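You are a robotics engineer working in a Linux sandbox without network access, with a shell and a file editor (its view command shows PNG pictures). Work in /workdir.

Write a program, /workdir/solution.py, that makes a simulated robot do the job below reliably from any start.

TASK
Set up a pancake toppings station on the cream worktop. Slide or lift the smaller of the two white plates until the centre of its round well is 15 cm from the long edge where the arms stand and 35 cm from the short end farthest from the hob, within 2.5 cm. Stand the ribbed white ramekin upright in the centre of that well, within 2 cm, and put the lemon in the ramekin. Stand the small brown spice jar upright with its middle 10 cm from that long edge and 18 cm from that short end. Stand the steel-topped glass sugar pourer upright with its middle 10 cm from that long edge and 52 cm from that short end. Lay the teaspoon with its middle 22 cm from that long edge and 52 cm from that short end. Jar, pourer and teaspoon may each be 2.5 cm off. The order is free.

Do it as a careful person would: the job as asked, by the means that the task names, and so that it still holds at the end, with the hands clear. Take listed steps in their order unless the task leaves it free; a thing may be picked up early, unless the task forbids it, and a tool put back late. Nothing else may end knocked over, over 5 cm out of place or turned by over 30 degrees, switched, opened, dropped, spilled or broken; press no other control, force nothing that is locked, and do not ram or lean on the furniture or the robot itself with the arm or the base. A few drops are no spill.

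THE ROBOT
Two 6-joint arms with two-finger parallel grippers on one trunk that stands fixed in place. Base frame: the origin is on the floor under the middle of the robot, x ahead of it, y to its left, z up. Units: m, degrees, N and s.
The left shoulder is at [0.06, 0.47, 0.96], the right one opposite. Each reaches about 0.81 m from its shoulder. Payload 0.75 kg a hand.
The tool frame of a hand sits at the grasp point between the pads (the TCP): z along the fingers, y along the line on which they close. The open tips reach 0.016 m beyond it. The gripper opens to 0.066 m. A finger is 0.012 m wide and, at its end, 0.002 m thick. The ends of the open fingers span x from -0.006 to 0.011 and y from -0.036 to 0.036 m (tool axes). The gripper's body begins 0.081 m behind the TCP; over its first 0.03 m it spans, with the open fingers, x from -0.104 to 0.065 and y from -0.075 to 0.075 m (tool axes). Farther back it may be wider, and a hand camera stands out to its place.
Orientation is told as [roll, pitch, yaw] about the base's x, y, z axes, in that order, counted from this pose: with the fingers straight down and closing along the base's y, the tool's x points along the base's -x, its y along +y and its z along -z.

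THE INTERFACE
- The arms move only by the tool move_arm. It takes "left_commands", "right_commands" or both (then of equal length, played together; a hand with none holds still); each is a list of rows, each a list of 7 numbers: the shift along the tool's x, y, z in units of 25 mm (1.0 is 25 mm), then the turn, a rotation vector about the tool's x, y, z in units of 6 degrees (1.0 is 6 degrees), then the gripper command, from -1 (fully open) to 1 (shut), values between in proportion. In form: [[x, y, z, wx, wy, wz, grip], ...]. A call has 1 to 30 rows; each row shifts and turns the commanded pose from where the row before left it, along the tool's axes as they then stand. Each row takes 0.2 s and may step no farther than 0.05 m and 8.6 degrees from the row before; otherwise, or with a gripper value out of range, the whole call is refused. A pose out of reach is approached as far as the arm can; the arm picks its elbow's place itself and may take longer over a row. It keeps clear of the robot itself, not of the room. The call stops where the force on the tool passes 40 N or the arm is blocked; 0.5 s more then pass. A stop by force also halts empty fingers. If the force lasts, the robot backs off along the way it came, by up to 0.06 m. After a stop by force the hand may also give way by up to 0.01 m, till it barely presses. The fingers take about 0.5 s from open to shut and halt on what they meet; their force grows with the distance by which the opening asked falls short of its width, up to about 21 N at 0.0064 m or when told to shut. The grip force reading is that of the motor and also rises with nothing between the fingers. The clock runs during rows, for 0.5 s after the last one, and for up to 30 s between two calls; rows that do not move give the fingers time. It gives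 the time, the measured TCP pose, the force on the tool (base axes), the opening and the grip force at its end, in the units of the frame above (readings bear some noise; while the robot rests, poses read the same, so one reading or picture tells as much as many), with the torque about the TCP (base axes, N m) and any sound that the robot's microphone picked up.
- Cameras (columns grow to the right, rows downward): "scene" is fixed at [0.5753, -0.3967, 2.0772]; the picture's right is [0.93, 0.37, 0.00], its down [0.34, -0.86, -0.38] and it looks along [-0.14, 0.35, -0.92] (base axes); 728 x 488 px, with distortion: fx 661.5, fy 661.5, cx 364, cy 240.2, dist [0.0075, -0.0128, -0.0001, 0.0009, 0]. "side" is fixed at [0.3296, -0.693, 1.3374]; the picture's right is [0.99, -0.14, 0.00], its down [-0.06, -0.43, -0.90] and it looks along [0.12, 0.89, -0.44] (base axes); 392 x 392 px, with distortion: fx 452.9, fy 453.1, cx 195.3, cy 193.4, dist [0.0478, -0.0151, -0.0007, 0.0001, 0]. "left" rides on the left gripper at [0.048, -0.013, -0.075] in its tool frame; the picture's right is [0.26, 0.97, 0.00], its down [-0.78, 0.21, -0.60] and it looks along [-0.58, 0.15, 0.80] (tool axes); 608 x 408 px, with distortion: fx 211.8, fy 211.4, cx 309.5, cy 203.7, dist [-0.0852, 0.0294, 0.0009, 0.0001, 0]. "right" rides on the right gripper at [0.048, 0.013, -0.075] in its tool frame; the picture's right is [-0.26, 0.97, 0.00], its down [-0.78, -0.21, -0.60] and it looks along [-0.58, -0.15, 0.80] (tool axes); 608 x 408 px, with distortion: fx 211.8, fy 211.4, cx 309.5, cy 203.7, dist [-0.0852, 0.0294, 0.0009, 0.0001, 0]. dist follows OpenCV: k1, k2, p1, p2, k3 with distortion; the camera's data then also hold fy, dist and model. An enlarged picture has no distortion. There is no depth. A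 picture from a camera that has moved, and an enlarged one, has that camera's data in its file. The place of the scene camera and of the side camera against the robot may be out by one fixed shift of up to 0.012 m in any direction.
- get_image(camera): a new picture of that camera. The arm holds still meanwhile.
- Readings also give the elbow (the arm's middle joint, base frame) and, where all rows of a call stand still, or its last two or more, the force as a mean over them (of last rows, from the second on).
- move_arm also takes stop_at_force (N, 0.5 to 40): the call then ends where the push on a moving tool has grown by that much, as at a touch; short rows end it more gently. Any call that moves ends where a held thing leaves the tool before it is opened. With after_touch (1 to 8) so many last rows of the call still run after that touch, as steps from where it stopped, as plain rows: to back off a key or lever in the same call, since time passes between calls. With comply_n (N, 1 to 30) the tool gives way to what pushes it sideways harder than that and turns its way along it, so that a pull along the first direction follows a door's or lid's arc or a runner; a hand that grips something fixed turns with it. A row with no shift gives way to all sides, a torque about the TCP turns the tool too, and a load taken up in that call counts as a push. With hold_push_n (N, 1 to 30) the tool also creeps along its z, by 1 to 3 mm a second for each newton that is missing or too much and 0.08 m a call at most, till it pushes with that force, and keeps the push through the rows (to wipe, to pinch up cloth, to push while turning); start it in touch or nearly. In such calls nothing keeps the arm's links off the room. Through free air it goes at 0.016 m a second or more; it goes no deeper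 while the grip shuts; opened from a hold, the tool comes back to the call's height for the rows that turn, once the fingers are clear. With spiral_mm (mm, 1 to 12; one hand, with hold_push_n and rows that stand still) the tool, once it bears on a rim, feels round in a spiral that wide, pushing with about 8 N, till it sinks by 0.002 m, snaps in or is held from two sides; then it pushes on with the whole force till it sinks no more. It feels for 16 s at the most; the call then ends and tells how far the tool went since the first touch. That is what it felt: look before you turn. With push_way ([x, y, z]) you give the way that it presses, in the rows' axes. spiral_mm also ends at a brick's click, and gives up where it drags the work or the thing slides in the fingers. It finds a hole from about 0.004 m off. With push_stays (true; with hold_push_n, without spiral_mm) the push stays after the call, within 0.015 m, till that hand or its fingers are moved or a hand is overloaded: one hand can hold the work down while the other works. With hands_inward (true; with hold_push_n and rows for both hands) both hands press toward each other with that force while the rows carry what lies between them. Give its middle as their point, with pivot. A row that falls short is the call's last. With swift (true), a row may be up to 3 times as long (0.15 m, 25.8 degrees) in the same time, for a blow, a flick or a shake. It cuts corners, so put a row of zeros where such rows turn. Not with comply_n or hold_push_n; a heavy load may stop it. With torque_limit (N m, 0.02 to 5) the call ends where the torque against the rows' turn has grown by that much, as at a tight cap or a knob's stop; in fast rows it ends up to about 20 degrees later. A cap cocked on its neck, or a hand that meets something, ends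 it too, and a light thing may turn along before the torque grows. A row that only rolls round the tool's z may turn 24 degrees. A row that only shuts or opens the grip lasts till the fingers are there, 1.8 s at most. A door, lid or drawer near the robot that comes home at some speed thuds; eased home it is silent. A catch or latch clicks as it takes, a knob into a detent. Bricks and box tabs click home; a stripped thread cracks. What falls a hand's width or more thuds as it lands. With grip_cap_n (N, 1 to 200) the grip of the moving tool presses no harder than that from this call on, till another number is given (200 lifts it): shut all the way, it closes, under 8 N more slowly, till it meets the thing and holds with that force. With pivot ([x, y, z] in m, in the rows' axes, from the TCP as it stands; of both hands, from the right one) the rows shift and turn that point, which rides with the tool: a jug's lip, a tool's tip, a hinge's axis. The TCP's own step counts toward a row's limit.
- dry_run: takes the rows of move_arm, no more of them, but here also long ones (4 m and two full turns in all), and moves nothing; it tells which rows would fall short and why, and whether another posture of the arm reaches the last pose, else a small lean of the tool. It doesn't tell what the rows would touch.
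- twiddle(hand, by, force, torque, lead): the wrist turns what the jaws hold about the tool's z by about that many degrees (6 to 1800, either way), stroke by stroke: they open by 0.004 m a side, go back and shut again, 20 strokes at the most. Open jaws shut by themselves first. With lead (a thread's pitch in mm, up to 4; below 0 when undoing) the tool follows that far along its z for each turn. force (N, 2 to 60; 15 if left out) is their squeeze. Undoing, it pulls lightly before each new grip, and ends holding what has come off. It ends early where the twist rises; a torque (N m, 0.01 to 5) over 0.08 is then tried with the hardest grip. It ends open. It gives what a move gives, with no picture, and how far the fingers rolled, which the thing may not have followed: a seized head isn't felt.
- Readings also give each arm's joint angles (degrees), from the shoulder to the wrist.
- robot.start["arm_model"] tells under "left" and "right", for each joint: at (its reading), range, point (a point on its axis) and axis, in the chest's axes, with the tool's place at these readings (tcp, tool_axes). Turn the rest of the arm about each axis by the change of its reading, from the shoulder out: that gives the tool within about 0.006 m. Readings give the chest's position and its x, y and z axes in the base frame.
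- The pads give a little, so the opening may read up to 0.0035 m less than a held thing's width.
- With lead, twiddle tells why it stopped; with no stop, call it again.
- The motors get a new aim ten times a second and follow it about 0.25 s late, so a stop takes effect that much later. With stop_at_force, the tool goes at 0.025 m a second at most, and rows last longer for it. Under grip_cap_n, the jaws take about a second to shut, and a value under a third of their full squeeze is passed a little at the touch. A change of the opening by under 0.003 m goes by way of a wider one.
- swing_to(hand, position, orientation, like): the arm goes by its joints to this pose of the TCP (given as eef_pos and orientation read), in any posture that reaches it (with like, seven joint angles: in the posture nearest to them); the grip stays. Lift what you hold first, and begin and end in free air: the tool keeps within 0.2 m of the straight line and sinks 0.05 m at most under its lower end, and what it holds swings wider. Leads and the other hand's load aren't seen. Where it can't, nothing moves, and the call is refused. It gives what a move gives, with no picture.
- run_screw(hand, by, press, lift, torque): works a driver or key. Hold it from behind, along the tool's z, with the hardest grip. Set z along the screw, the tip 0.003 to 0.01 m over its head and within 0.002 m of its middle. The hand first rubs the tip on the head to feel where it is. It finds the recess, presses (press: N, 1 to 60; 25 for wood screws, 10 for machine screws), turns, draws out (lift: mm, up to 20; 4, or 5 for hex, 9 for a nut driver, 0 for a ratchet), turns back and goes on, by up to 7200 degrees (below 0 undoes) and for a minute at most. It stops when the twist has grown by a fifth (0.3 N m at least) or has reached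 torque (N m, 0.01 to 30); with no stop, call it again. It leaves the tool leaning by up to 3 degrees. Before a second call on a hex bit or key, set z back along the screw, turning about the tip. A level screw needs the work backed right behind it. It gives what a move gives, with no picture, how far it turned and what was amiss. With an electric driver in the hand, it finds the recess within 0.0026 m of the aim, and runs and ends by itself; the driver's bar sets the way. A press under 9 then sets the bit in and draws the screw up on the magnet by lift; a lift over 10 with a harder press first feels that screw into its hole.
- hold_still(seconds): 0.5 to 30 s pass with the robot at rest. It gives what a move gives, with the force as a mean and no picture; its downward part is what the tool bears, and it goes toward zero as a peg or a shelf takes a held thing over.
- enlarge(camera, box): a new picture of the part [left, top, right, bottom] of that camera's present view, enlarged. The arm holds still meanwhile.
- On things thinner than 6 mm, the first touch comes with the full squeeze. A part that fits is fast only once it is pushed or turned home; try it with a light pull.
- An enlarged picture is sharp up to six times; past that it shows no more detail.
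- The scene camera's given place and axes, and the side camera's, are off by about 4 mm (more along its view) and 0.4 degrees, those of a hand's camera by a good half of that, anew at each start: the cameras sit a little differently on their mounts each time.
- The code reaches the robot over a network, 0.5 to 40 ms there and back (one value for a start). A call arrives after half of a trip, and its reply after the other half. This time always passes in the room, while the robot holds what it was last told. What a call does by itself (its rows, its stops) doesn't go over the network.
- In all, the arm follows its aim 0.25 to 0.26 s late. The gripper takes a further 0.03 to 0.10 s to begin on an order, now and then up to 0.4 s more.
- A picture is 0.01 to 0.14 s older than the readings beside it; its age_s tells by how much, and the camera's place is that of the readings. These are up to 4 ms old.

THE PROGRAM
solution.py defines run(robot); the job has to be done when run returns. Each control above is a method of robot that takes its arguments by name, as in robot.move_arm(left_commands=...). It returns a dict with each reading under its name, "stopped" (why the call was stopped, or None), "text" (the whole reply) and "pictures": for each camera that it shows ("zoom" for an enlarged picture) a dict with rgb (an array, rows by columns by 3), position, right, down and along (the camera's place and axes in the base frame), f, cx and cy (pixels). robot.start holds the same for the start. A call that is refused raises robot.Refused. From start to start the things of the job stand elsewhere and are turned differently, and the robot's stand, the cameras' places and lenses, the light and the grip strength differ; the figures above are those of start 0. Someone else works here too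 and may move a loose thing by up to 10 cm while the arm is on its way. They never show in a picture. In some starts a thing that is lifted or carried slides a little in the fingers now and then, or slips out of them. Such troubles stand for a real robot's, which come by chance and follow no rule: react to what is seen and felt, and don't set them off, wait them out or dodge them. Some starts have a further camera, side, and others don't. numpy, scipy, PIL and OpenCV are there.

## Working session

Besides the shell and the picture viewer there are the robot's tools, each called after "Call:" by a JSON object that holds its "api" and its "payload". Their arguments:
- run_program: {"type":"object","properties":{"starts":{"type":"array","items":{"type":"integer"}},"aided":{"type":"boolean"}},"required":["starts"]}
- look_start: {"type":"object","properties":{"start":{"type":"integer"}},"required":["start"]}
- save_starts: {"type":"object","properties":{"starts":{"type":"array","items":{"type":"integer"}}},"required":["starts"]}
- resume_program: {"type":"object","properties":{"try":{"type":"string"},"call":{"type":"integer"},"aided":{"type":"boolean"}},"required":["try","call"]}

Start 0 reads:
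t: 0.0
left_eef_pos: [0.3156, 0.1616, 1.0823]
left_orientation: [0.5, 0.4, -0.1]
left_contact_force: [1.5, 0.0, 0.3]
left_ft_torque: [0.04, 0.0, 0.01]
left_gripper_width: 0.0659
left_gripper_force: 0.0
left_joint angles: [50.4, 8.8, 0.0, 74.5, 0.0, 97.3, 50.2]
left_elbow: [0.127, 0.389, 1.247]
right_eef_pos: [0.2788, -0.0801, 1.0819]
right_orientation: [-0.6, 0.3, 0.1]
right_contact_force: [-1.3, -0.5, -0.7]
right_ft_torque: [-0.02, -0.05, -0.01]
right_gripper_width: 0.0659
right_gripper_force: 0.0
right_joint angles: [60.7, 19.3, 0.0, 59.6, 0.0, 101.8, 60.6]
right_elbow: [0.1361, -0.335, 1.2241]
chest position: [-0.0, 0.0001, 0.96]
chest axes: [[1.0, -0.0004, 0.0], [0.0004, 1.0, 0.0], [0.0, 0.0, 1.0]]
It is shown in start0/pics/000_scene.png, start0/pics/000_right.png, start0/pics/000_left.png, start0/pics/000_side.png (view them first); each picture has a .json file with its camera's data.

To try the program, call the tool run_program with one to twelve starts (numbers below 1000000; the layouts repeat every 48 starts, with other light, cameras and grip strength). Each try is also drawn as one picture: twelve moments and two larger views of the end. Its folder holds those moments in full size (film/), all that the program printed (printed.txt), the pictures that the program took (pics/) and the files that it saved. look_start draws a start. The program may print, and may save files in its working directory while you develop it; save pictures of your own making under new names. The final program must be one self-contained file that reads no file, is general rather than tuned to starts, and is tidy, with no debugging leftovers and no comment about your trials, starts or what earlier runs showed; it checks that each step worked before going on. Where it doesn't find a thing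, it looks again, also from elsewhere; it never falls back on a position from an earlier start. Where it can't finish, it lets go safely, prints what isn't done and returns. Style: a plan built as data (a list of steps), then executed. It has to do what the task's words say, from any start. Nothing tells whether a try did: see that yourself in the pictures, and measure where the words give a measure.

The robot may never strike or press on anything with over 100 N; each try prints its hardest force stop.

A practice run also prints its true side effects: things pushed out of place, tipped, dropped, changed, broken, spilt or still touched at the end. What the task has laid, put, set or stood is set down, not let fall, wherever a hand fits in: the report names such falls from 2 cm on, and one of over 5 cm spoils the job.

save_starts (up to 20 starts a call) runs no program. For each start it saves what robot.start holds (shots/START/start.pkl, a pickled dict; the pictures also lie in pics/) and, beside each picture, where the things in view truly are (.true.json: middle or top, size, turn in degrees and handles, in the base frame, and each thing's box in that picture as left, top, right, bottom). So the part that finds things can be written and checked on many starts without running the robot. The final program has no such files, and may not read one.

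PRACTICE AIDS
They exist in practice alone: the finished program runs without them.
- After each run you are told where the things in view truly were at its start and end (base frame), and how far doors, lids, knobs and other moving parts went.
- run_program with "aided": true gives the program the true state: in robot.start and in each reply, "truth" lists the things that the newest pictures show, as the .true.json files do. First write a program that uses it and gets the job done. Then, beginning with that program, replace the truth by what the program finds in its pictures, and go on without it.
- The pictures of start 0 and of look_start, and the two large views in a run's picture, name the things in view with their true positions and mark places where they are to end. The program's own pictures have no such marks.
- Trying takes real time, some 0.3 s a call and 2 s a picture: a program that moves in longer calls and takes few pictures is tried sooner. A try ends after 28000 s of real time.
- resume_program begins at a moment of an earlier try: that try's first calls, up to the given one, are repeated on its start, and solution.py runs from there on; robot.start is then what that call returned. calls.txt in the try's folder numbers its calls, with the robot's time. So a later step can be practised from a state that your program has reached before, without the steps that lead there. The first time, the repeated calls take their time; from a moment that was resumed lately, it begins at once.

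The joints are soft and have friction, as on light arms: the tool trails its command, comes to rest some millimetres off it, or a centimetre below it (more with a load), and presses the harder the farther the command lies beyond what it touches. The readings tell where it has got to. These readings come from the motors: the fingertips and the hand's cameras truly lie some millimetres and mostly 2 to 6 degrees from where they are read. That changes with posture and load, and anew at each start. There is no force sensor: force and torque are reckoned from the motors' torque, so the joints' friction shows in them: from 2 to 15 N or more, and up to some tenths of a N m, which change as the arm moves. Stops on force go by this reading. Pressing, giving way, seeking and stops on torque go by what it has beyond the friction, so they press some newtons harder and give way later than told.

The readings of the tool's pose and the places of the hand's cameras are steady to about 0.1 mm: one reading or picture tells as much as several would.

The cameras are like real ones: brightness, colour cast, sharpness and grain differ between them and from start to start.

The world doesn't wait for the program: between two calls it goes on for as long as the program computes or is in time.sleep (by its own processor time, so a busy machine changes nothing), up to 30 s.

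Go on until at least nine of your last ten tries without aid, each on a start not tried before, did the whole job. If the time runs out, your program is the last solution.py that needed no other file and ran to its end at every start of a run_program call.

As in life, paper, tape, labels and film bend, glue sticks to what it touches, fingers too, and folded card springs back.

```bash
cd /workdir && ls -laR . | head -50 && cat start0/pics/*.json && nproc && free -g && python3 -c "import cv2, scipy, numpy; print(cv2.__version__, scipy.__version__, numpy.__version__)"; pip list 2>/dev/null
```

```text
.:
total 16
drwxr-xr-x  4 agent agent 4096 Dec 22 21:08 .
drwxr-xr-x 22 root  root  4096 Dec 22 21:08 ..
drwxr-xr-x  2 agent agent 4096 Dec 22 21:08 pics
drwxr-xr-x  3 agent agent 4096 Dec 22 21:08 start0

./pics:
total 8
drwxr-xr-x 2 agent agent 4096 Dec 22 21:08 .
drwxr-xr-x 4 agent agent 4096 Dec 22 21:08 ..

./start0:
total 12
drwxr-xr-x 3 agent agent 4096 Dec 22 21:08 .
drwxr-xr-x 4 agent agent 4096 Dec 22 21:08 ..
drwxr-xr-x 2 agent agent 4096 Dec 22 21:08 pics

./start0/pics:
total 1428
drwxr-xr-x 2 agent agent   4096 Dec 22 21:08 .
drwxr-xr-x 3 agent agent   4096 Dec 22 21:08 ..
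-rw-r--r-- 1 agent agent    274 Jan  1  1970 000_left.json
-rw-r--r-- 1 agent agent 388515 Jan  1  1970 000_left.png
-rw-r--r-- 1 agent agent    278 Jan  1  1970 000_right.json
-rw-r--r-- 1 agent agent 309784 Jan  1  1970 000_right.png
-rw-r--r-- 1 agent agent    276 Jan  1  1970 000_scene.json
-rw-r--r-- 1 agent agent 526526 Jan  1  1970 000_scene.png
-rw-r--r-- 1 agent agent    276 Jan  1  1970 000_side.json
-rw-r--r-- 1 agent agent 207098 Jan  1  1970 000_side.png
{"position": [0.2689, 0.1492, 1.1573], "right": [-0.2546, 0.9669, 0.01], "down": [0.7799, 0.1992, 0.5933], "along": [0.5717, 0.1589, -0.8049], "f": 211.8, "cx": 309.5, "cy": 203.7, "fy": 211.4, "dist": [-0.0852, 0.0294, 0.0009, 0.0001, 0], "model": "radial", "age_s": 0.122}{"position": [0.2329, -0.0675, 1.1567], "right": [0.2547, 0.967, -0.0112], "down": [0.7791, -0.1983, 0.5947], "along": [0.5728, -0.1602, -0.8039], "f": 211.8, "cx": 309.5, "cy": 203.7, "fy": 211.4, "dist": [-0.0852, 0.0294, 0.0009, 0.0001, 0], "model": "radial", "age_s": 0.122}{"position": [0.5753, -0.3967, 2.0772], "right": [0.928, 0.3726, 0.0], "down": [0.3446, -0.8583, -0.3803], "along": [-0.1417, 0.3529, -0.9249], "f": 661.5, "cx": 364.0, "cy": 240.2, "fy": 661.5, "dist": [0.0075, -0.0128, -0.0001, 0.0009, 0], "model": "radial", "age_s": 0.115}{"position": [0.3296, -0.693, 1.3374], "right": [0.9908, -0.135, 0.0], "down": [-0.0589, -0.4324, -0.8997], "along": [0.1215, 0.8915, -0.4364], "f": 452.9, "cx": 195.3, "cy": 193.4, "fy": 453.1, "dist": [0.0478, -0.0151, -0.0007, 0.0001, 0], "model": "radial", "age_s": 0.095}2
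               total        used        free      shared  buff/cache   available
Mem:               3           0           3           0           0           3
Swap:              0           0           0
4.12.0 1.16.1 2.3.5
```

View /workdir/start0/pics/000_scene.png

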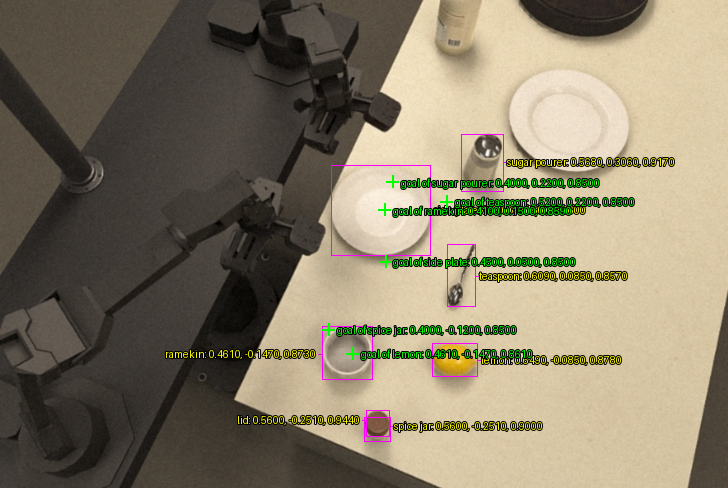

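View /workdir/start0/pics/000_right.png

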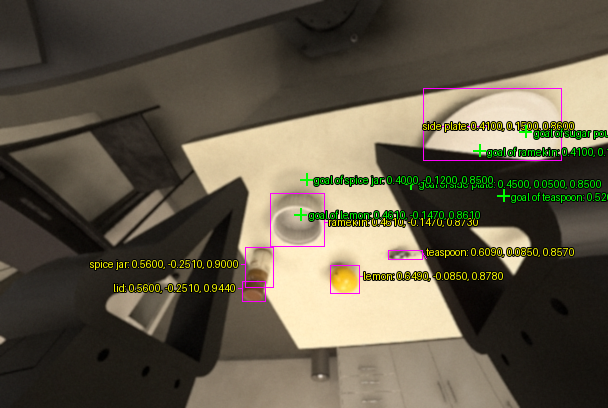

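View /workdir/start0/pics/000_left.png

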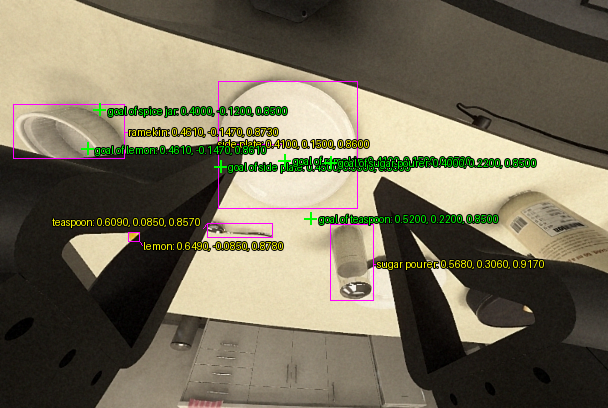

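View /workdir/start0/pics/000_side.png

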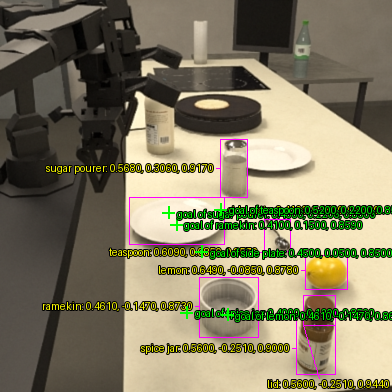

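Call:
{"api": "save_starts", "payload": {"starts": [0,1,2,3,4,5,6,7,8,9,10,11,12,13,14,15,16,17,18,19]}}

```text
shots/0: start.pkl, pics/000_scene.true.json, pics/000_right.true.json, pics/000_left.true.json, pics/000_side.true.json
shots/1: start.pkl, pics/000_scene.true.json, pics/000_right.true.json, pics/000_left.true.json, pics/000_side.true.json
shots/2: start.pkl, pics/000_scene.true.json, pics/000_right.true.json, pics/000_left.true.json, pics/000_side.true.json
shots/3: start.pkl, pics/000_scene.true.json, pics/000_right.true.json, pics/000_left.true.json, pics/000_side.true.json
shots/4: start.pkl, pics/000_scene.true.json, pics/000_right.true.json, pics/000_left.true.json, pics/000_side.true.json
shots/5: start.pkl, pics/000_scene.true.json, pics/000_right.true.json, pics/000_left.true.json, pics/000_side.true.json
shots/6: start.pkl, pics/000_scene.true.json, pics/000_right.true.json, pics/000_left.true.json, pics/000_side.true.json
shots/7: start.pkl, pics/000_scene.true.json, pics/000_right.true.json, pics/000_left.true.json, pics/000_side.true.json
shots/8: start.pkl, pics/000_scene.true.json, pics/000_right.true.json, pics/000_left.true.json, pics/000_side.true.json
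shots/9: start.pkl, pics/000_scene.true.json, pics/000_right.true.json, pics/000_left.true.json, pics/000_side.true.json
shots/10: start.pkl, pics/000_scene.true.json, pics/000_right.true.json, pics/000_left.true.json, pics/000_side.true.json
shots/11: start.pkl, pics/000_scene.true.json, pics/000_right.true.json, pics/000_left.true.json, pics/000_side.true.json
shots/12: start.pkl, pics/000_scene.true.json, pics/000_right.true.json, pics/000_left.true.json, pics/000_side.true.json
shots/13: start.pkl, pics/000_scene.true.json, pics/000_right.true.json, pics/000_left.true.json, pics/000_side.true.json
shots/14: start.pkl, pics/000_scene.true.json, pics/000_right.true.json, pics/000_left.true.json, pics/000_side.true.json
shots/15: start.pkl, pics/000_scene.true.json, pics/000_right.true.json, pics/000_left.true.json, pics/000_side.true.json
shots/16: start.pkl, pics/000_scene.true.json, pics/000_right.true.json, pics/000_left.true.json, pics/000_side.true.json
shots/17: start.pkl, pics/000_scene.true.json, pics/000_right.true.json, pics/000_left.true.json, pics/000_side.true.json
shots/18: start.pkl, pics/000_scene.true.json, pics/000_right.true.json, pics/000_left.true.json, pics/000_side.true.json
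shots/19: start.pkl, pics/000_scene.true.json, pics/000_right.true.json, pics/000_left.true.json, pics/000_side.true.json
```

```bash
cd /workdir && ls shots/0 shots/0/pics && cat shots/0/pics/000_scene.true.json && echo && cat shots/0/pics/000_side.true.json && python3 -c "
import pickle
d=pickle.load(open('shots/0/start.pkl','rb'))
for k,v in d.items():
    if k=='pictures':
        for c,p in v.items(): print(c,{a:(b if a!='rgb' else b.shape) for a,b in p.items()})
    else: print(k,repr(v))
"
```

```text
shots/0:
pics
start.pkl

shots/0/pics:
000_left.json
000_left.png
000_left.true.json
000_right.json
000_right.png
000_right.true.json
000_scene.json
000_scene.png
000_scene.true.json
000_side.json
000_side.png
000_side.true.json
{"time_s": 0.0, "things": [{"name": "side plate", "centre": [0.41, 0.15, 0.86], "size": [0.2, 0.197, 0.02], "yaw": 180.0, "tilt": 0, "foot_top_z": [0.85, 0.87], "box": [331, 165, 430, 255]}, {"name": "island worktop", "top": [0.68, 0.5, 0.85], "size": [0.72, 1.52], "yaw": 180.0}, {"name": "ramekin", "centre": [0.461, -0.147, 0.873], "size": [0.09, 0.088, 0.046], "yaw": 164.0, "tilt": 0, "foot_top_z": [0.85, 0.896], "box": [322, 326, 372, 379]}, {"name": "spice jar", "centre": [0.56, -0.251, 0.9], "size": [0.043, 0.043, 0.1], "yaw": -72.0, "tilt": 0, "foot_top_z": [0.85, 0.95], "box": [364, 417, 390, 441]}, {"name": "sugar pourer", "centre": [0.568, 0.306, 0.917], "size": [0.068, 0.068, 0.135], "yaw": 97.0, "tilt": 0, "foot_top_z": [0.85, 0.985], "box": [461, 134, 503, 191]}, {"name": "lemon", "centre": [0.649, -0.085, 0.878], "size": [0.084, 0.058, 0.057], "yaw": -161.0, "tilt": 0, "foot_top_z": [0.85, 0.907], "box": [432, 343, 477, 376]}, {"name": "teaspoon", "centre": [0.609, 0.085, 0.857], "size": [0.14, 0.029, 0.014], "yaw": -90.0, "tilt":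 0, "foot_top_z": [0.85, 0.864], "handles": [[0.609, 0.104, 0.857]], "box": [447, 244, 475, 306]}, {"name": "lid", "centre": [0.56, -0.251, 0.944], "size": [0.039, 0.039, 0.018], "yaw": -72.0, "tilt": 0, "foot_top_z": [0.935, 0.953], "box": [366, 410, 389, 436]}]}
{"time_s": 0.0, "things": [{"name": "side plate", "centre": [0.41, 0.15, 0.86], "size": [0.2, 0.197, 0.02], "yaw": 180.0, "tilt": 0, "foot_top_z": [0.85, 0.87], "box": [129, 197, 224, 244]}, {"name": "island worktop", "top": [0.68, 0.5, 0.85], "size": [0.72, 1.52], "yaw": 180.0}, {"name": "ramekin", "centre": [0.461, -0.147, 0.873], "size": [0.09, 0.088, 0.046], "yaw": 164.0, "tilt": 0, "foot_top_z": [0.85, 0.896], "box": [199, 277, 258, 337]}, {"name": "spice jar", "centre": [0.56, -0.251, 0.9], "size": [0.043, 0.043, 0.1], "yaw": -72.0, "tilt": 0, "foot_top_z": [0.85, 0.95], "box": [296, 314, 335, 374]}, {"name": "sugar pourer", "centre": [0.568, 0.306, 0.917], "size": [0.068, 0.068, 0.135], "yaw": 97.0, "tilt": 0, "foot_top_z": [0.85, 0.985], "box": [220, 139, 247, 197]}, {"name": "lemon", "centre": [0.649, -0.085, 0.878], "size": [0.084, 0.058, 0.057], "yaw": -161.0, "tilt": 0, "foot_top_z": [0.85, 0.907], "box": [305, 255, 347, 289]}, {"name": "teaspoon", "centre": [0.609, 0.085, 0.857], "size": [0.14, 0.029, 0.014], "yaw": -90.0, "tilt": 0, "foot_top_z": [0.85, 0.864], "handles": [[0.609, 0.104, 0.857]], "box": [264, 219, 290, 251]}, {"name": "lid", "centre": [0.56, -0.251, 0.944], "size": [0.039, 0.039, 0.018], "yaw": -72.0, "tilt": 0, "foot_top_z": [0.935, 0.953], "box": [303, 295, 335, 325]}]}stopped None
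text 't: 0.0\nleft_eef_pos: [0.3156, 0.1616, 1.0823]\nleft_orientation: [0.5, 0.4, -0.1]\nleft_contact_force: [1.5, 0.0, 0.3]\nleft_ft_torque: [0.04, 0.0, 0.01]\nleft_gripper_width: 0.0659\nleft_gripper_force: 0.0\nleft_joint angles: [50.4, 8.8, 0.0, 74.5, 0.0, 97.3, 50.2]\nleft_elbow: [0.127, 0.389, 1.247]\nright_eef_pos: [0.2788, -0.0801, 1.0819]\nright_orientation: [-0.6, 0.3, 0.1]\nright_contact_force: [-1.3, -0.5, -0.7]\nright_ft_torque: [-0.02, -0.05, -0.01]\nright_gripper_width: 0.0659\nright_gripper_force: 0.0\nright_joint angles: [60.7, 19.3, 0.0, 59.6, 0.0, 101.8, 60.6]\nright_elbow: [0.1361, -0.335, 1.2241]\nchest position: [-0.0, 0.0001, 0.96]\nchest axes: [[1.0, -0.0004, 0.0], [0.0004, 1.0, 0.0], [0.0, 0.0, 1.0]]'
t 0.0
left_eef_pos [0.3156, 0.1616, 1.0823]
left_orientation [0.5, 0.4, -0.1]
left_contact_force [1.5, 0.0, 0.3]
left_ft_torque [0.04, 0.0, 0.01]
left_gripper_width 0.0659
left_gripper_force 0.0
left_joint angles [50.4, 8.8, 0.0, 74.5, 0.0, 97.3, 50.2]
left_elbow [0.127, 0.389, 1.247]
right_eef_pos [0.2788, -0.0801, 1.0819]
right_orientation [-0.6, 0.3, 0.1]
right_contact_force [-1.3, -0.5, -0.7]
right_ft_torque [-0.02, -0.05, -0.01]
right_gripper_width 0.0659
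right_gripper_force 0.0
right_joint angles [60.7, 19.3, 0.0, 59.6, 0.0, 101.8, 60.6]
right_elbow [0.1361, -0.335, 1.2241]
chest position [-0.0, 0.0001, 0.96]
chest axes [[1.0, -0.0004, 0.0], [0.0004, 1.0, 0.0], [0.0, 0.0, 1.0]]
scene {'position': array([ 0.5753, -0.3967,  2.0772]), 'right': array([0.928 , 0.3726, 0.    ]), 'down': array([ 0.3446, -0.8583, -0.3803]), 'along': array([-0.1417,  0.3529, -0.9249]), 'f': 661.5, 'cx': 364.0, 'cy': 240.2, 'fy': 661.5, 'dist': array([ 0.0075, -0.0128, -0.0001,  0.0009,  0.    ]), 'model': 'radial', 'age_s': 0.115, 'rgb': (488, 728, 3)}
right {'position': array([ 0.2329, -0.0675,  1.1567]), 'right': array([ 0.2547,  0.967 , -0.0112]), 'down': array([ 0.7791, -0.1983,  0.5947]), 'along': array([ 0.5728, -0.1602, -0.8039]), 'f': 211.8, 'cx': 309.5, 'cy': 203.7, 'fy': 211.4, 'dist': array([-0.0852,  0.0294,  0.0009,  0.0001,  0.    ]), 'model': 'radial', 'age_s': 0.122, 'rgb': (408, 608, 3)}
left {'position': array([0.2689, 0.1492, 1.1573]), 'right': array([-0.2546,  0.9669,  0.01  ]), 'down': array([0.7799, 0.1992, 0.5933]), 'along': array([ 0.5717,  0.1589, -0.8049]), 'f': 211.8, 'cx': 309.5, 'cy': 203.7, 'fy': 211.4, 'dist': array([-0.0852,  0.0294,  0.0009,  0.0001,  0.    ]), 'model': 'radial', 'age_s': 0.122, 'rgb': (408, 608, 3)}
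side {'position': array([ 0.3296, -0.693 ,  1.3374]), 'right': array([ 0.9908, -0.135 ,  0.    ]), 'down': array([-0.0589, -0.4324, -0.8997]), 'along': array([ 0.1215,  0.8915, -0.4364]), 'f': 452.9, 'cx': 195.3, 'cy': 193.4, 'fy': 453.1, 'dist': array([ 0.0478, -0.0151, -0.0007,  0.0001,  0.    ]), 'model': 'radial', 'age_s': 0.095, 'rgb': (392, 392, 3)}
arm_model {'left': {'at': [50.36, 8.81, 0.0, 74.55, 0.02, 97.32, 50.25], 'range': [[-175.0, 175.0], [-104.0, 70.0], [0.0, 0.0], [2.0, 178.0], [-175.0, 175.0], [-105.0, 126.0], [-175.0, 175.0]], 'point': [[0.06, 0.47, -0.048], [0.06, 0.47, 0.0], [0.06, 0.47, 0.0], [0.1268, 0.3893, 0.2873], [0.2536, 0.2363, 0.3105], [0.317, 0.1599, 0.3221], [0.3162, 0.1608, 0.2173]], 'axis': [[0.0, 0.0, -1.0], [0.77, 0.638, 0.0], [0.0, 0.0, 0.0], [0.77, 0.638, 0.0], [-0.6337, 0.7649, -0.1157], [0.7701, 0.638, -0.0003], [0.0077, -0.0088, 0.9999]], 'slides': [False, False, False, False, False, False, False], 'tcp': [0.3155, 0.1616, 0.1223], 'tool_axes': [[-1.0, 0.0012, 0.0069], [0.0012, 1.0, 0.0088], [-0.0069, 0.0088, -0.9999]]}, 'right': {'at': [60.71, 19.25, 0.0, 59.62, 0.03, 101.81, 60.58], 'range': [[-175.0, 175.0], [-104.0, 70.0], [0.0, 0.0], [2.0, 178.0], [-175.0, 175.0], [-105.0, 126.0], [-175.0, 175.0]], 'point': [[0.06, -0.47, -0.0481], [0.06, -0.47, 0.0], [0.06, -0.47, 0.0], [0.1359, -0.3347, 0.2636], [0.2319, -0.1636, 0.3022], [0.2799, -0.078, 0.3215], [0.2793, -0.079, 0.2168]], 'axis': [[0.0, 0.0, 1.0], [-0.8721, 0.4893, 0.0], [0.0, 0.0, 0.0], [-0.8721, 0.4893, 0.0], [0.4801, 0.8557, 0.1931], [-0.8722, 0.4892, 0.0005], [-0.0062, -0.0101, -0.9999]], 'slides': [False, False, False, False, False, False, False], 'tcp': [0.2788, -0.08, 0.1218], 'tool_axes': [[-1.0, -0.0015, 0.0054], [-0.0016, 0.9999, -0.0101], [-0.0054, -0.0101, -0.9999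]]}}
```

Call:
{"api": "save_starts", "payload": {"starts": [20,21,22,23,24,25,26,27,28,29,30,31,32,33,34,35]}}

```text
shots/20: start.pkl, pics/000_scene.true.json, pics/000_right.true.json, pics/000_left.true.json, pics/000_side.true.json
shots/21: start.pkl, pics/000_scene.true.json, pics/000_right.true.json, pics/000_left.true.json, pics/000_side.true.json
shots/22: start.pkl, pics/000_scene.true.json, pics/000_right.true.json, pics/000_left.true.json, pics/000_side.true.json
shots/23: start.pkl, pics/000_scene.true.json, pics/000_right.true.json, pics/000_left.true.json, pics/000_side.true.json
shots/24: start.pkl, pics/000_scene.true.json, pics/000_right.true.json, pics/000_left.true.json, pics/000_side.true.json
shots/25: start.pkl, pics/000_scene.true.json, pics/000_right.true.json, pics/000_left.true.json, pics/000_side.true.json
shots/26: start.pkl, pics/000_scene.true.json, pics/000_right.true.json, pics/000_left.true.json, pics/000_side.true.json
shots/27: start.pkl, pics/000_scene.true.json, pics/000_right.true.json, pics/000_left.true.json, pics/000_side.true.json
shots/28: start.pkl, pics/000_scene.true.json, pics/000_right.true.json, pics/000_left.true.json, pics/000_side.true.json
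shots/29: start.pkl, pics/000_scene.true.json, pics/000_right.true.json, pics/000_left.true.json, pics/000_side.true.json
shots/30: start.pkl, pics/000_scene.true.json, pics/000_right.true.json, pics/000_left.true.json, pics/000_side.true.json
shots/31: start.pkl, pics/000_scene.true.json, pics/000_right.true.json, pics/000_left.true.json, pics/000_side.true.json
shots/32: start.pkl, pics/000_scene.true.json, pics/000_right.true.json, pics/000_left.true.json, pics/000_side.true.json
shots/33: start.pkl, pics/000_scene.true.json, pics/000_right.true.json, pics/000_left.true.json, pics/000_side.true.json
shots/34: start.pkl, pics/000_scene.true.json, pics/000_right.true.json, pics/000_left.true.json, pics/000_side.true.json
shots/35: start.pkl, pics/000_scene.true.json, pics/000_right.true.json, pics/000_left.true.json, pics/000_side.true.json
```

```bash
cd /workdir && cat > summ.py <<'E'
import json,pickle,glob,os,numpy as np
for s in sorted(int(x) for x in os.listdir('shots')):
    d=pickle.load(open(f'shots/{s}/start.pkl','rb'))
    T={}
    for f in glob.glob(f'shots/{s}/pics/*.true.json'):
        for t in json.load(open(f))['things']: T[t['name']]=t
    sc=[t['name'] for t in json.load(open(f'shots/{s}/pics/000_scene.true.json'))['things']]
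    print(s,'side' in d['pictures'],d['pictures']['scene']['position'],d['pictures']['scene']['along'],d['pictures']['scene']['f'],d['pictures']['scene']['rgb'].shape,d['pictures']['left']['f'],d['pictures']['left']['rgb'].shape,d['left_eef_pos'],d['right_eef_pos'],d['chest position'])
    for n,t in T.items():
        if n=='lid': continue
        print('    ',n,t.get('centre',t.get('top')),t['size'],t['yaw'],'' if n in sc else 'NOT IN SCENE')
E
python3 summ.py
```

```text
0 True [ 0.5753 -0.3967  2.0772] [-0.1417  0.3529 -0.9249] 661.5 (488, 728, 3) 211.8 (408, 608, 3) [0.3156, 0.1616, 1.0823] [0.2788, -0.0801, 1.0819] [-0.0, 0.0001, 0.96]
     side plate [0.41, 0.15, 0.86] [0.2, 0.197, 0.02] 180.0 
     island worktop [0.68, 0.5, 0.85] [0.72, 1.52] 180.0 
     ramekin [0.461, -0.147, 0.873] [0.09, 0.088, 0.046] 164.0 
     spice jar [0.56, -0.251, 0.9] [0.043, 0.043, 0.1] -72.0 
     sugar pourer [0.568, 0.306, 0.917] [0.068, 0.068, 0.135] 97.0 
     lemon [0.649, -0.085, 0.878] [0.084, 0.058, 0.057] -161.0 
     teaspoon [0.609, 0.085, 0.857] [0.14, 0.029, 0.014] -90.0 
1 True [ 0.2739 -0.3746  1.7745] [ 0.1124  0.4128 -0.9039] 527.6 (488, 728, 3) 211.8 (408, 608, 3) [0.282, 0.0696, 1.0812] [0.3086, -0.1736, 1.0825] [0.0001, 0.0001, 0.9601]
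     side plate [0.41, 0.1, 0.86] [0.2, 0.197, 0.02] 180.0 
     island worktop [0.68, 0.45, 0.85] [0.72, 1.52] 180.0 
     ramekin [0.356, -0.259, 0.873] [0.09, 0.088, 0.046] -2.0 
     spice jar [0.52, -0.187, 0.9] [0.043, 0.043, 0.1] -85.0 
     sugar pourer [0.662, 0.139, 0.917] [0.068, 0.068, 0.135] -176.0 
     lemon [0.526, -0.284, 0.878] [0.084, 0.058, 0.057] 46.0 
     teaspoon [0.556, 0.087, 0.857] [0.14, 0.029, 0.014] -90.0 
2 True [0.4175 0.2836 1.7923] [-0.0187 -0.3369 -0.9414] 491.5 (488, 728, 3) 211.8 (408, 608, 3) [0.2739, 0.0956, 1.0821] [0.31, -0.1716, 1.0824] [-0.0, 0.0001, 0.9599]
     side plate [0.41, 0.1, 0.86] [0.2, 0.197, 0.02] 180.0 
     island worktop [0.68, 0.45, 0.85] [0.72, 1.52] 180.0 
     ramekin [0.449, -0.277, 0.873] [0.09, 0.088, 0.046] -147.0 
     spice jar [0.568, -0.267, 0.9] [0.043, 0.043, 0.1] -133.0 
     sugar pourer [0.464, 0.26, 0.917] [0.068, 0.068, 0.135] 146.0 
     lemon [0.67, -0.095, 0.878] [0.084, 0.058, 0.057] -97.0 
     teaspoon [0.541, -0.011, 0.857] [0.14, 0.029, 0.014] -90.0 
3 True [ 0.4869 -0.4208  1.7872] [-0.061   0.3801 -0.9229] 443.3 (488, 728, 3) 211.8 (408, 608, 3) [0.2903, 0.0146, 1.0824] [0.302, -0.2896, 1.152] [0.0001, 0.0001, 0.9599]
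     side plate [0.41, 0.0, 0.86] [0.2, 0.197, 0.02] -180.0 
     island worktop [0.68, 0.35, 0.85] [0.72, 1.52] -180.0 
     ramekin [0.37, -0.344, 0.873] [0.09, 0.088, 0.046] 80.0 
     spice jar [0.619, -0.266, 0.9] [0.043, 0.043, 0.1] 118.0 
     sugar pourer [0.465, 0.155, 0.917] [0.068, 0.068, 0.135] 164.0 
     lemon [0.661, -0.37, 0.878] [0.084, 0.058, 0.057] 41.0 
     teaspoon [0.601, -0.055, 0.857] [0.14, 0.029, 0.014] -90.0 
4 True [0.6688 0.1222 1.7455] [-0.3034 -0.1796 -0.9358] 495.9 (488, 728, 3) 211.8 (408, 608, 3) [0.2809, 0.0725, 1.0813] [0.3267, -0.2617, 1.0832] [-0.0001, 0.0001, 0.96]
     side plate [0.41, 0.05, 0.86] [0.2, 0.197, 0.02] -180.0 
     ramekin [0.475, -0.31, 0.873] [0.09, 0.088, 0.046] 81.0 
     spice jar [0.571, -0.233, 0.9] [0.043, 0.043, 0.1] 110.0 
     sugar pourer [0.59, 0.176, 0.917] [0.068, 0.068, 0.135] -6.0 
     lemon [0.657, -0.182, 0.878] [0.084, 0.058, 0.057] -61.0 
     teaspoon [0.588, -0.034, 0.857] [0.14, 0.029, 0.014] -90.0 
5 True [ 0.3751 -0.0501  1.8501] [ 0.058   0.1029 -0.993 ] 430.7 (488, 728, 3) 211.8 (408, 608, 3) [0.2638, 0.1216, 1.0827] [0.2704, -0.1056, 1.0817] [0.0, -0.0, 0.96]
     side plate [0.41, 0.1, 0.86] [0.2, 0.197, 0.02] 180.0 
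     island worktop [0.68, 0.45, 0.85] [0.72, 1.52] 180.0 
     ramekin [0.382, -0.197, 0.873] [0.09, 0.088, 0.046] -107.0 
     spice jar [0.501, -0.244, 0.9] [0.043, 0.043, 0.1] 158.0 
     sugar pourer [0.502, 0.327, 0.917] [0.068, 0.068, 0.135] -78.0 
     lemon [0.678, -0.222, 0.878] [0.084, 0.058, 0.057] 3.0 
     teaspoon [0.611, 0.089, 0.857] [0.14, 0.029, 0.014] -90.0 
6 True [ 0.4518 -0.2042  1.89  ] [-0.0704  0.1384 -0.9879] 598.4 (488, 728, 3) 211.8 (408, 608, 3) [0.2848, 0.0544, 1.0808] [0.3067, -0.1777, 1.1048] [-0.0001, -0.0001, 0.96]
     side plate [0.41, 0.05, 0.86] [0.2, 0.197, 0.02] -180.0 
     island worktop [0.68, 0.4, 0.85] [0.72, 1.52] -180.0 
     ramekin [0.354, -0.239, 0.873] [0.09, 0.088, 0.046] 174.0 
     spice jar [0.385, -0.33, 0.9] [0.043, 0.043, 0.1] -176.0 
     sugar pourer [0.664, 0.201, 0.917] [0.068, 0.068, 0.135] -107.0 
     lemon [0.659, -0.246, 0.878] [0.084, 0.058, 0.057] 44.0 
     teaspoon [0.59, 0.128, 0.857] [0.14, 0.029, 0.014] -90.0 
7 True [ 0.0634 -0.2684  2.1167] [ 0.2656  0.2144 -0.9399] 661.5 (488, 728, 3) 211.8 (408, 608, 3) [0.2782, 0.083, 1.0815] [0.3099, -0.172, 1.0827] [0.0001, -0.0001, 0.9601]
     side plate [0.46, 0.1, 0.86] [0.2, 0.197, 0.02] 180.0 
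     island worktop [0.73, 0.45, 0.85] [0.72, 1.52] 180.0 
     ramekin [0.396, -0.292, 0.873] [0.09, 0.088, 0.046] 91.0 
     spice jar [0.687, -0.183, 0.9] [0.043, 0.043, 0.1] -71.0 
     sugar pourer [0.494, 0.28, 0.917] [0.068, 0.068, 0.135] 167.0 
     lemon [0.648, -0.279, 0.878] [0.084, 0.058, 0.057] 29.0 
     teaspoon [0.61, 0.103, 0.857] [0.14, 0.029, 0.014] -90.0 
8 True [ 0.2972 -0.2329  1.7873] [ 0.1323  0.3257 -0.9362] 458.8 (488, 728, 3) 211.8 (408, 608, 3) [0.3082, 0.1744, 1.0825] [0.2771, -0.0844, 1.0813] [0.0001, -0.0001, 0.9599]
     side plate [0.41, 0.15, 0.86] [0.2, 0.197, 0.02] 180.0 
     island worktop [0.68, 0.5, 0.85] [0.72, 1.52] 180.0 
     ramekin [0.358, -0.185, 0.873] [0.09, 0.088, 0.046] 113.0 
     spice jar [0.495, -0.166, 0.9] [0.043, 0.043, 0.1] 6.0 
     sugar pourer [0.488, 0.305, 0.917] [0.068, 0.068, 0.135] -157.0 
     lemon [0.622, -0.223, 0.878] [0.084, 0.058, 0.057] -42.0 
     teaspoon [0.622, 0.138, 0.857] [0.14, 0.029, 0.014] -90.0 
     bottle cap [0.405, 0.615, 1.056] [0.046, 0.046, 0.018] 162.0 
9 True [ 0.3538 -0.1717  1.825 ] [-0.0179  0.2505 -0.9679] 480.0 (488, 728, 3) 211.8 (408, 608, 3) [0.2732, 0.0973, 1.0817] [0.2628, -0.1225, 1.0822] [0.0002, -0.0, 0.9599]
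     side plate [0.41, 0.1, 0.86] [0.2, 0.197, 0.02] 180.0 
     island worktop [0.68, 0.45, 0.85] [0.72, 1.52] 180.0 
     ramekin [0.354, -0.239, 0.873] [0.09, 0.088, 0.046] -145.0 
     spice jar [0.515, -0.241, 0.9] [0.043, 0.043, 0.1] 140.0 
     sugar pourer [0.502, 0.308, 0.917] [0.068, 0.068, 0.135] -118.0 
     lemon [0.611, -0.136, 0.878] [0.084, 0.058, 0.057] -128.0 
     teaspoon [0.617, 0.196, 0.857] [0.14, 0.029, 0.014] -90.0 
10 True [0.5937 0.07   1.8495] [-0.248  -0.0551 -0.9672] 598.3 (488, 728, 3) 211.8 (408, 608, 3) [0.2795, 0.0785, 1.0816] [0.3086, -0.1734, 1.0832] [-0.0001, -0.0, 0.9599]
     side plate [0.46, 0.1, 0.86] [0.2, 0.197, 0.02] 180.0 
     ramekin [0.415, -0.231, 0.873] [0.09, 0.088, 0.046] -147.0 
     spice jar [0.577, -0.279, 0.9] [0.043, 0.043, 0.1] 92.0 
     sugar pourer [0.522, 0.307, 0.917] [0.068, 0.068, 0.135] 160.0 
     lemon [0.67, -0.286, 0.878] [0.084, 0.058, 0.057] 128.0 
     teaspoon [0.619, -0.036, 0.857] [0.14, 0.029, 0.014] -90.0 
11 True [ 0.4689 -0.2008  1.8379] [-0.0648  0.2623 -0.9628] 453.1 (488, 728, 3) 211.8 (408, 608, 3) [0.2821, 0.0683, 1.0818] [0.2963, -0.1947, 1.121] [0.0001, 0.0001, 0.9601]
     side plate [0.41, 0.1, 0.86] [0.2, 0.197, 0.02] 180.0 
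     island worktop [0.68, 0.45, 0.85] [0.72, 1.52] 180.0 
     ramekin [0.387, -0.297, 0.873] [0.09, 0.088, 0.046] -174.0 
     spice jar [0.548, -0.283, 0.9] [0.043, 0.043, 0.1] -65.0 
     sugar pourer [0.476, 0.3, 0.917] [0.068, 0.068, 0.135] -142.0 
     lemon [0.664, -0.124, 0.878] [0.084, 0.058, 0.057] 81.0 
     teaspoon [0.603, 0.082, 0.857] [0.14, 0.029, 0.014] -90.0 
12 True [0.365  0.3914 2.1411] [ 0.034  -0.3025 -0.9525] 661.5 (488, 728, 3) 211.8 (408, 608, 3) [0.2823, 0.0687, 1.0816] [0.3476, -0.233, 1.083] [0.0001, -0.0001, 0.9601]
     side plate [0.41, 0.05, 0.86] [0.2, 0.197, 0.02] -180.0 
     island worktop [0.68, 0.4, 0.85] [0.72, 1.52] -180.0 
     ramekin [0.491, -0.225, 0.873] [0.09, 0.088, 0.046] 93.0 
     spice jar [0.39, -0.309, 0.9] [0.043, 0.043, 0.1] -159.0 
     sugar pourer [0.5, 0.288, 0.917] [0.068, 0.068, 0.135] 41.0 
     lemon [0.69, -0.25, 0.878] [0.084, 0.058, 0.057] -163.0 
     teaspoon [0.601, -0.069, 0.857] [0.14, 0.029, 0.014] -90.0 
13 True [ 0.5175 -0.228   1.7862] [-0.1196  0.3202 -0.9398] 451.4 (488, 728, 3) 211.8 (408, 608, 3) [0.2728, 0.0992, 1.0812] [0.2697, -0.106, 1.0821] [-0.0001, -0.0, 0.96]
     side plate [0.41, 0.15, 0.86] [0.2, 0.197, 0.02] 180.0 
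     island worktop [0.68, 0.5, 0.85] [0.72, 1.52] 180.0 
     ramekin [0.397, -0.137, 0.873] [0.09, 0.088, 0.046] -110.0 
     spice jar [0.517, -0.25, 0.9] [0.043, 0.043, 0.1] -176.0 
     sugar pourer [0.487, 0.326, 0.917] [0.068, 0.068, 0.135] -173.0 
     lemon [0.675, -0.206, 0.878] [0.084, 0.058, 0.057] 167.0 
     teaspoon [0.602, 0.126, 0.857] [0.14, 0.029, 0.014] -90.0 
14 True [0.3255 0.1327 1.7882] [ 0.2128 -0.0741 -0.9743] 400.8 (488, 728, 3) 211.8 (408, 608, 3) [0.2603, 0.1284, 1.1119] [0.2626, -0.1231, 1.0824] [-0.0, 0.0001, 0.96]
     side plate [0.41, 0.15, 0.86] [0.2, 0.197, 0.02] -180.0 
     island worktop [0.68, 0.5, 0.85] [0.72, 1.52] -180.0 
     ramekin [0.499, -0.128, 0.873] [0.09, 0.088, 0.046] -133.0 
     spice jar [0.532, -0.256, 0.9] [0.043, 0.043, 0.1] 107.0 
     sugar pourer [0.619, 0.229, 0.917] [0.068, 0.068, 0.135] 20.0 
     lemon [0.698, -0.095, 0.878] [0.084, 0.058, 0.057] 166.0 
     teaspoon [0.539, 0.121, 0.857] [0.14, 0.029, 0.014] -90.0 
15 True [ 0.3756 -0.2554  2.1932] [ 0.0492  0.1426 -0.9886] 661.5 (488, 728, 3) 211.8 (408, 608, 3) [0.2896, 0.0202, 1.0808] [0.2784, -0.2193, 1.1559] [-0.0003, 0.0, 0.9603]
     side plate [0.46, 0.0, 0.86] [0.2, 0.197, 0.02] -180.0 
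     island worktop [0.73, 0.35, 0.85] [0.72, 1.52] -180.0 
     ramekin [0.422, -0.298, 0.873] [0.09, 0.088, 0.046] -42.0 
     spice jar [0.49, -0.409, 0.9] [0.043, 0.043, 0.1] 62.0 
     sugar pourer [0.68, 0.11, 0.917] [0.068, 0.068, 0.135] -160.0 
     lemon [0.636, -0.346, 0.878] [0.084, 0.058, 0.057] -97.0 
     teaspoon [0.616, -0.149, 0.857] [0.14, 0.029, 0.014] -90.0 
16 True [0.4631 0.1333 1.8077] [-0.043  -0.3105 -0.9496] 489.3 (488, 728, 3) 211.8 (408, 608, 3) [0.2873, 0.0444, 1.081] [0.3116, -0.2795, 1.1279] [0.0, -0.0, 0.9601]
     side plate [0.41, 0.0, 0.86] [0.2, 0.197, 0.02] -180.0 
     island worktop [0.68, 0.35, 0.85] [0.72, 1.52] -180.0 
     ramekin [0.349, -0.402, 0.873] [0.09, 0.088, 0.046] 21.0 
     spice jar [0.518, -0.308, 0.9] [0.043, 0.043, 0.1] -172.0 
     sugar pourer [0.664, 0.101, 0.917] [0.068, 0.068, 0.135] -101.0 
     lemon [0.701, -0.289, 0.878] [0.084, 0.058, 0.057] 10.0 
     teaspoon [0.548, -0.137, 0.857] [0.14, 0.029, 0.014] -90.0 
     bottle cap [0.405, 0.465, 1.056] [0.046, 0.046, 0.018] 162.0 
17 True [0.6092 0.1506 1.8018] [-0.2927 -0.2368 -0.9264] 433.0 (488, 728, 3) 211.8 (408, 608, 3) [0.2869, 0.0442, 1.0812] [0.3371, -0.248, 1.0833] [0.0, -0.0001, 0.96]
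     side plate [0.41, 0.05, 0.86] [0.2, 0.197, 0.02] -180.0 
     island worktop [0.68, 0.4, 0.85] [0.72, 1.52] -180.0 
     ramekin [0.345, -0.306, 0.873] [0.09, 0.088, 0.046] 54.0 
     spice jar [0.493, -0.254, 0.9] [0.043, 0.043, 0.1] 15.0 
     sugar pourer [0.501, 0.237, 0.917] [0.068, 0.068, 0.135] -111.0 
     lemon [0.588, -0.21, 0.878] [0.084, 0.058, 0.057] -156.0 
     teaspoon [0.587, 0.134, 0.857] [0.14, 0.029, 0.014] -90.0 
18 True [ 0.3121 -0.1271  1.8436] [ 0.181   0.2393 -0.9539] 531.2 (488, 728, 3) 211.8 (408, 608, 3) [0.2706, 0.1048, 1.0822] [0.2779, -0.0835, 1.1185] [0.0001, 0.0001, 0.96]
     side plate [0.41, 0.15, 0.86] [0.2, 0.197, 0.02] -180.0 
     island worktop [0.68, 0.5, 0.85] [0.72, 1.52] -180.0 
     ramekin [0.437, -0.123, 0.873] [0.09, 0.088, 0.046] -26.0 
     spice jar [0.446, -0.229, 0.9] [0.043, 0.043, 0.1] -136.0 
     sugar pourer [0.671, 0.229, 0.917] [0.068, 0.068, 0.135] -29.0 
     lemon [0.648, -0.245, 0.878] [0.084, 0.058, 0.057] -134.0 
     teaspoon [0.617, 0.101, 0.857] [0.14, 0.029, 0.014] -90.0 
19 True [0.5612 0.1093 1.8235] [-0.2419 -0.141  -0.96  ] 484.9 (488, 728, 3) 211.8 (408, 608, 3) [0.2835, 0.0627, 1.082] [0.3293, -0.2582, 1.0833] [0.0, 0.0, 0.9598]
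     side plate [0.41, 0.05, 0.86] [0.2, 0.197, 0.02] -180.0 
     island worktop [0.68, 0.4, 0.85] [0.72, 1.52] -180.0 
     ramekin [0.366, -0.298, 0.873] [0.09, 0.088, 0.046] 86.0 
     spice jar [0.464, -0.328, 0.9] [0.043, 0.043, 0.1] -37.0 
     sugar pourer [0.514, 0.263, 0.917] [0.068, 0.068, 0.135] 89.0 
     lemon [0.672, -0.276, 0.878] [0.084, 0.058, 0.057] -113.0 
     teaspoon [0.561, 0.056, 0.857] [0.14, 0.029, 0.014] -90.0 
20 True [0.2971 0.3598 1.8751] [ 0.088  -0.3752 -0.9228] 566.6 (488, 728, 3) 211.8 (408, 608, 3) [0.3965, 0.4697, 1.0785] [0.3935, -0.2846, 1.0831] [0.0001, 0.0, 0.9599]
     side plate [0.41, 0.0, 0.86] [0.2, 0.197, 0.02] -180.0 
     island worktop [0.68, 0.35, 0.85] [0.72, 1.52] -180.0 
     ramekin [0.424, -0.341, 0.873] [0.09, 0.088, 0.046] -16.0 
     spice jar [0.501, -0.242, 0.9] [0.043, 0.043, 0.1] -128.0 
     sugar pourer [0.511, 0.24, 0.917] [0.068, 0.068, 0.135] -131.0 
     lemon [0.546, -0.414, 0.878] [0.084, 0.058, 0.057] -2.0 
     teaspoon [0.589, -0.018, 0.857] [0.14, 0.029, 0.014] -90.0 
     bottle cap [0.405, 0.465, 1.056] [0.046, 0.046, 0.018] 162.0 
     batter bottle [0.405, 0.465, 0.956] [0.084, 0.084, 0.212] 162.0 Traceback (most recent call last):
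  File "/workdir/summ.py", line 11, in <module>
    print('    ',n,t.get('centre',t.get('top')),t['size'],t['yaw'],'' if n in sc else 'NOT IN SCENE')
                                                ~^^^^^^^^
KeyError: 'size'
```

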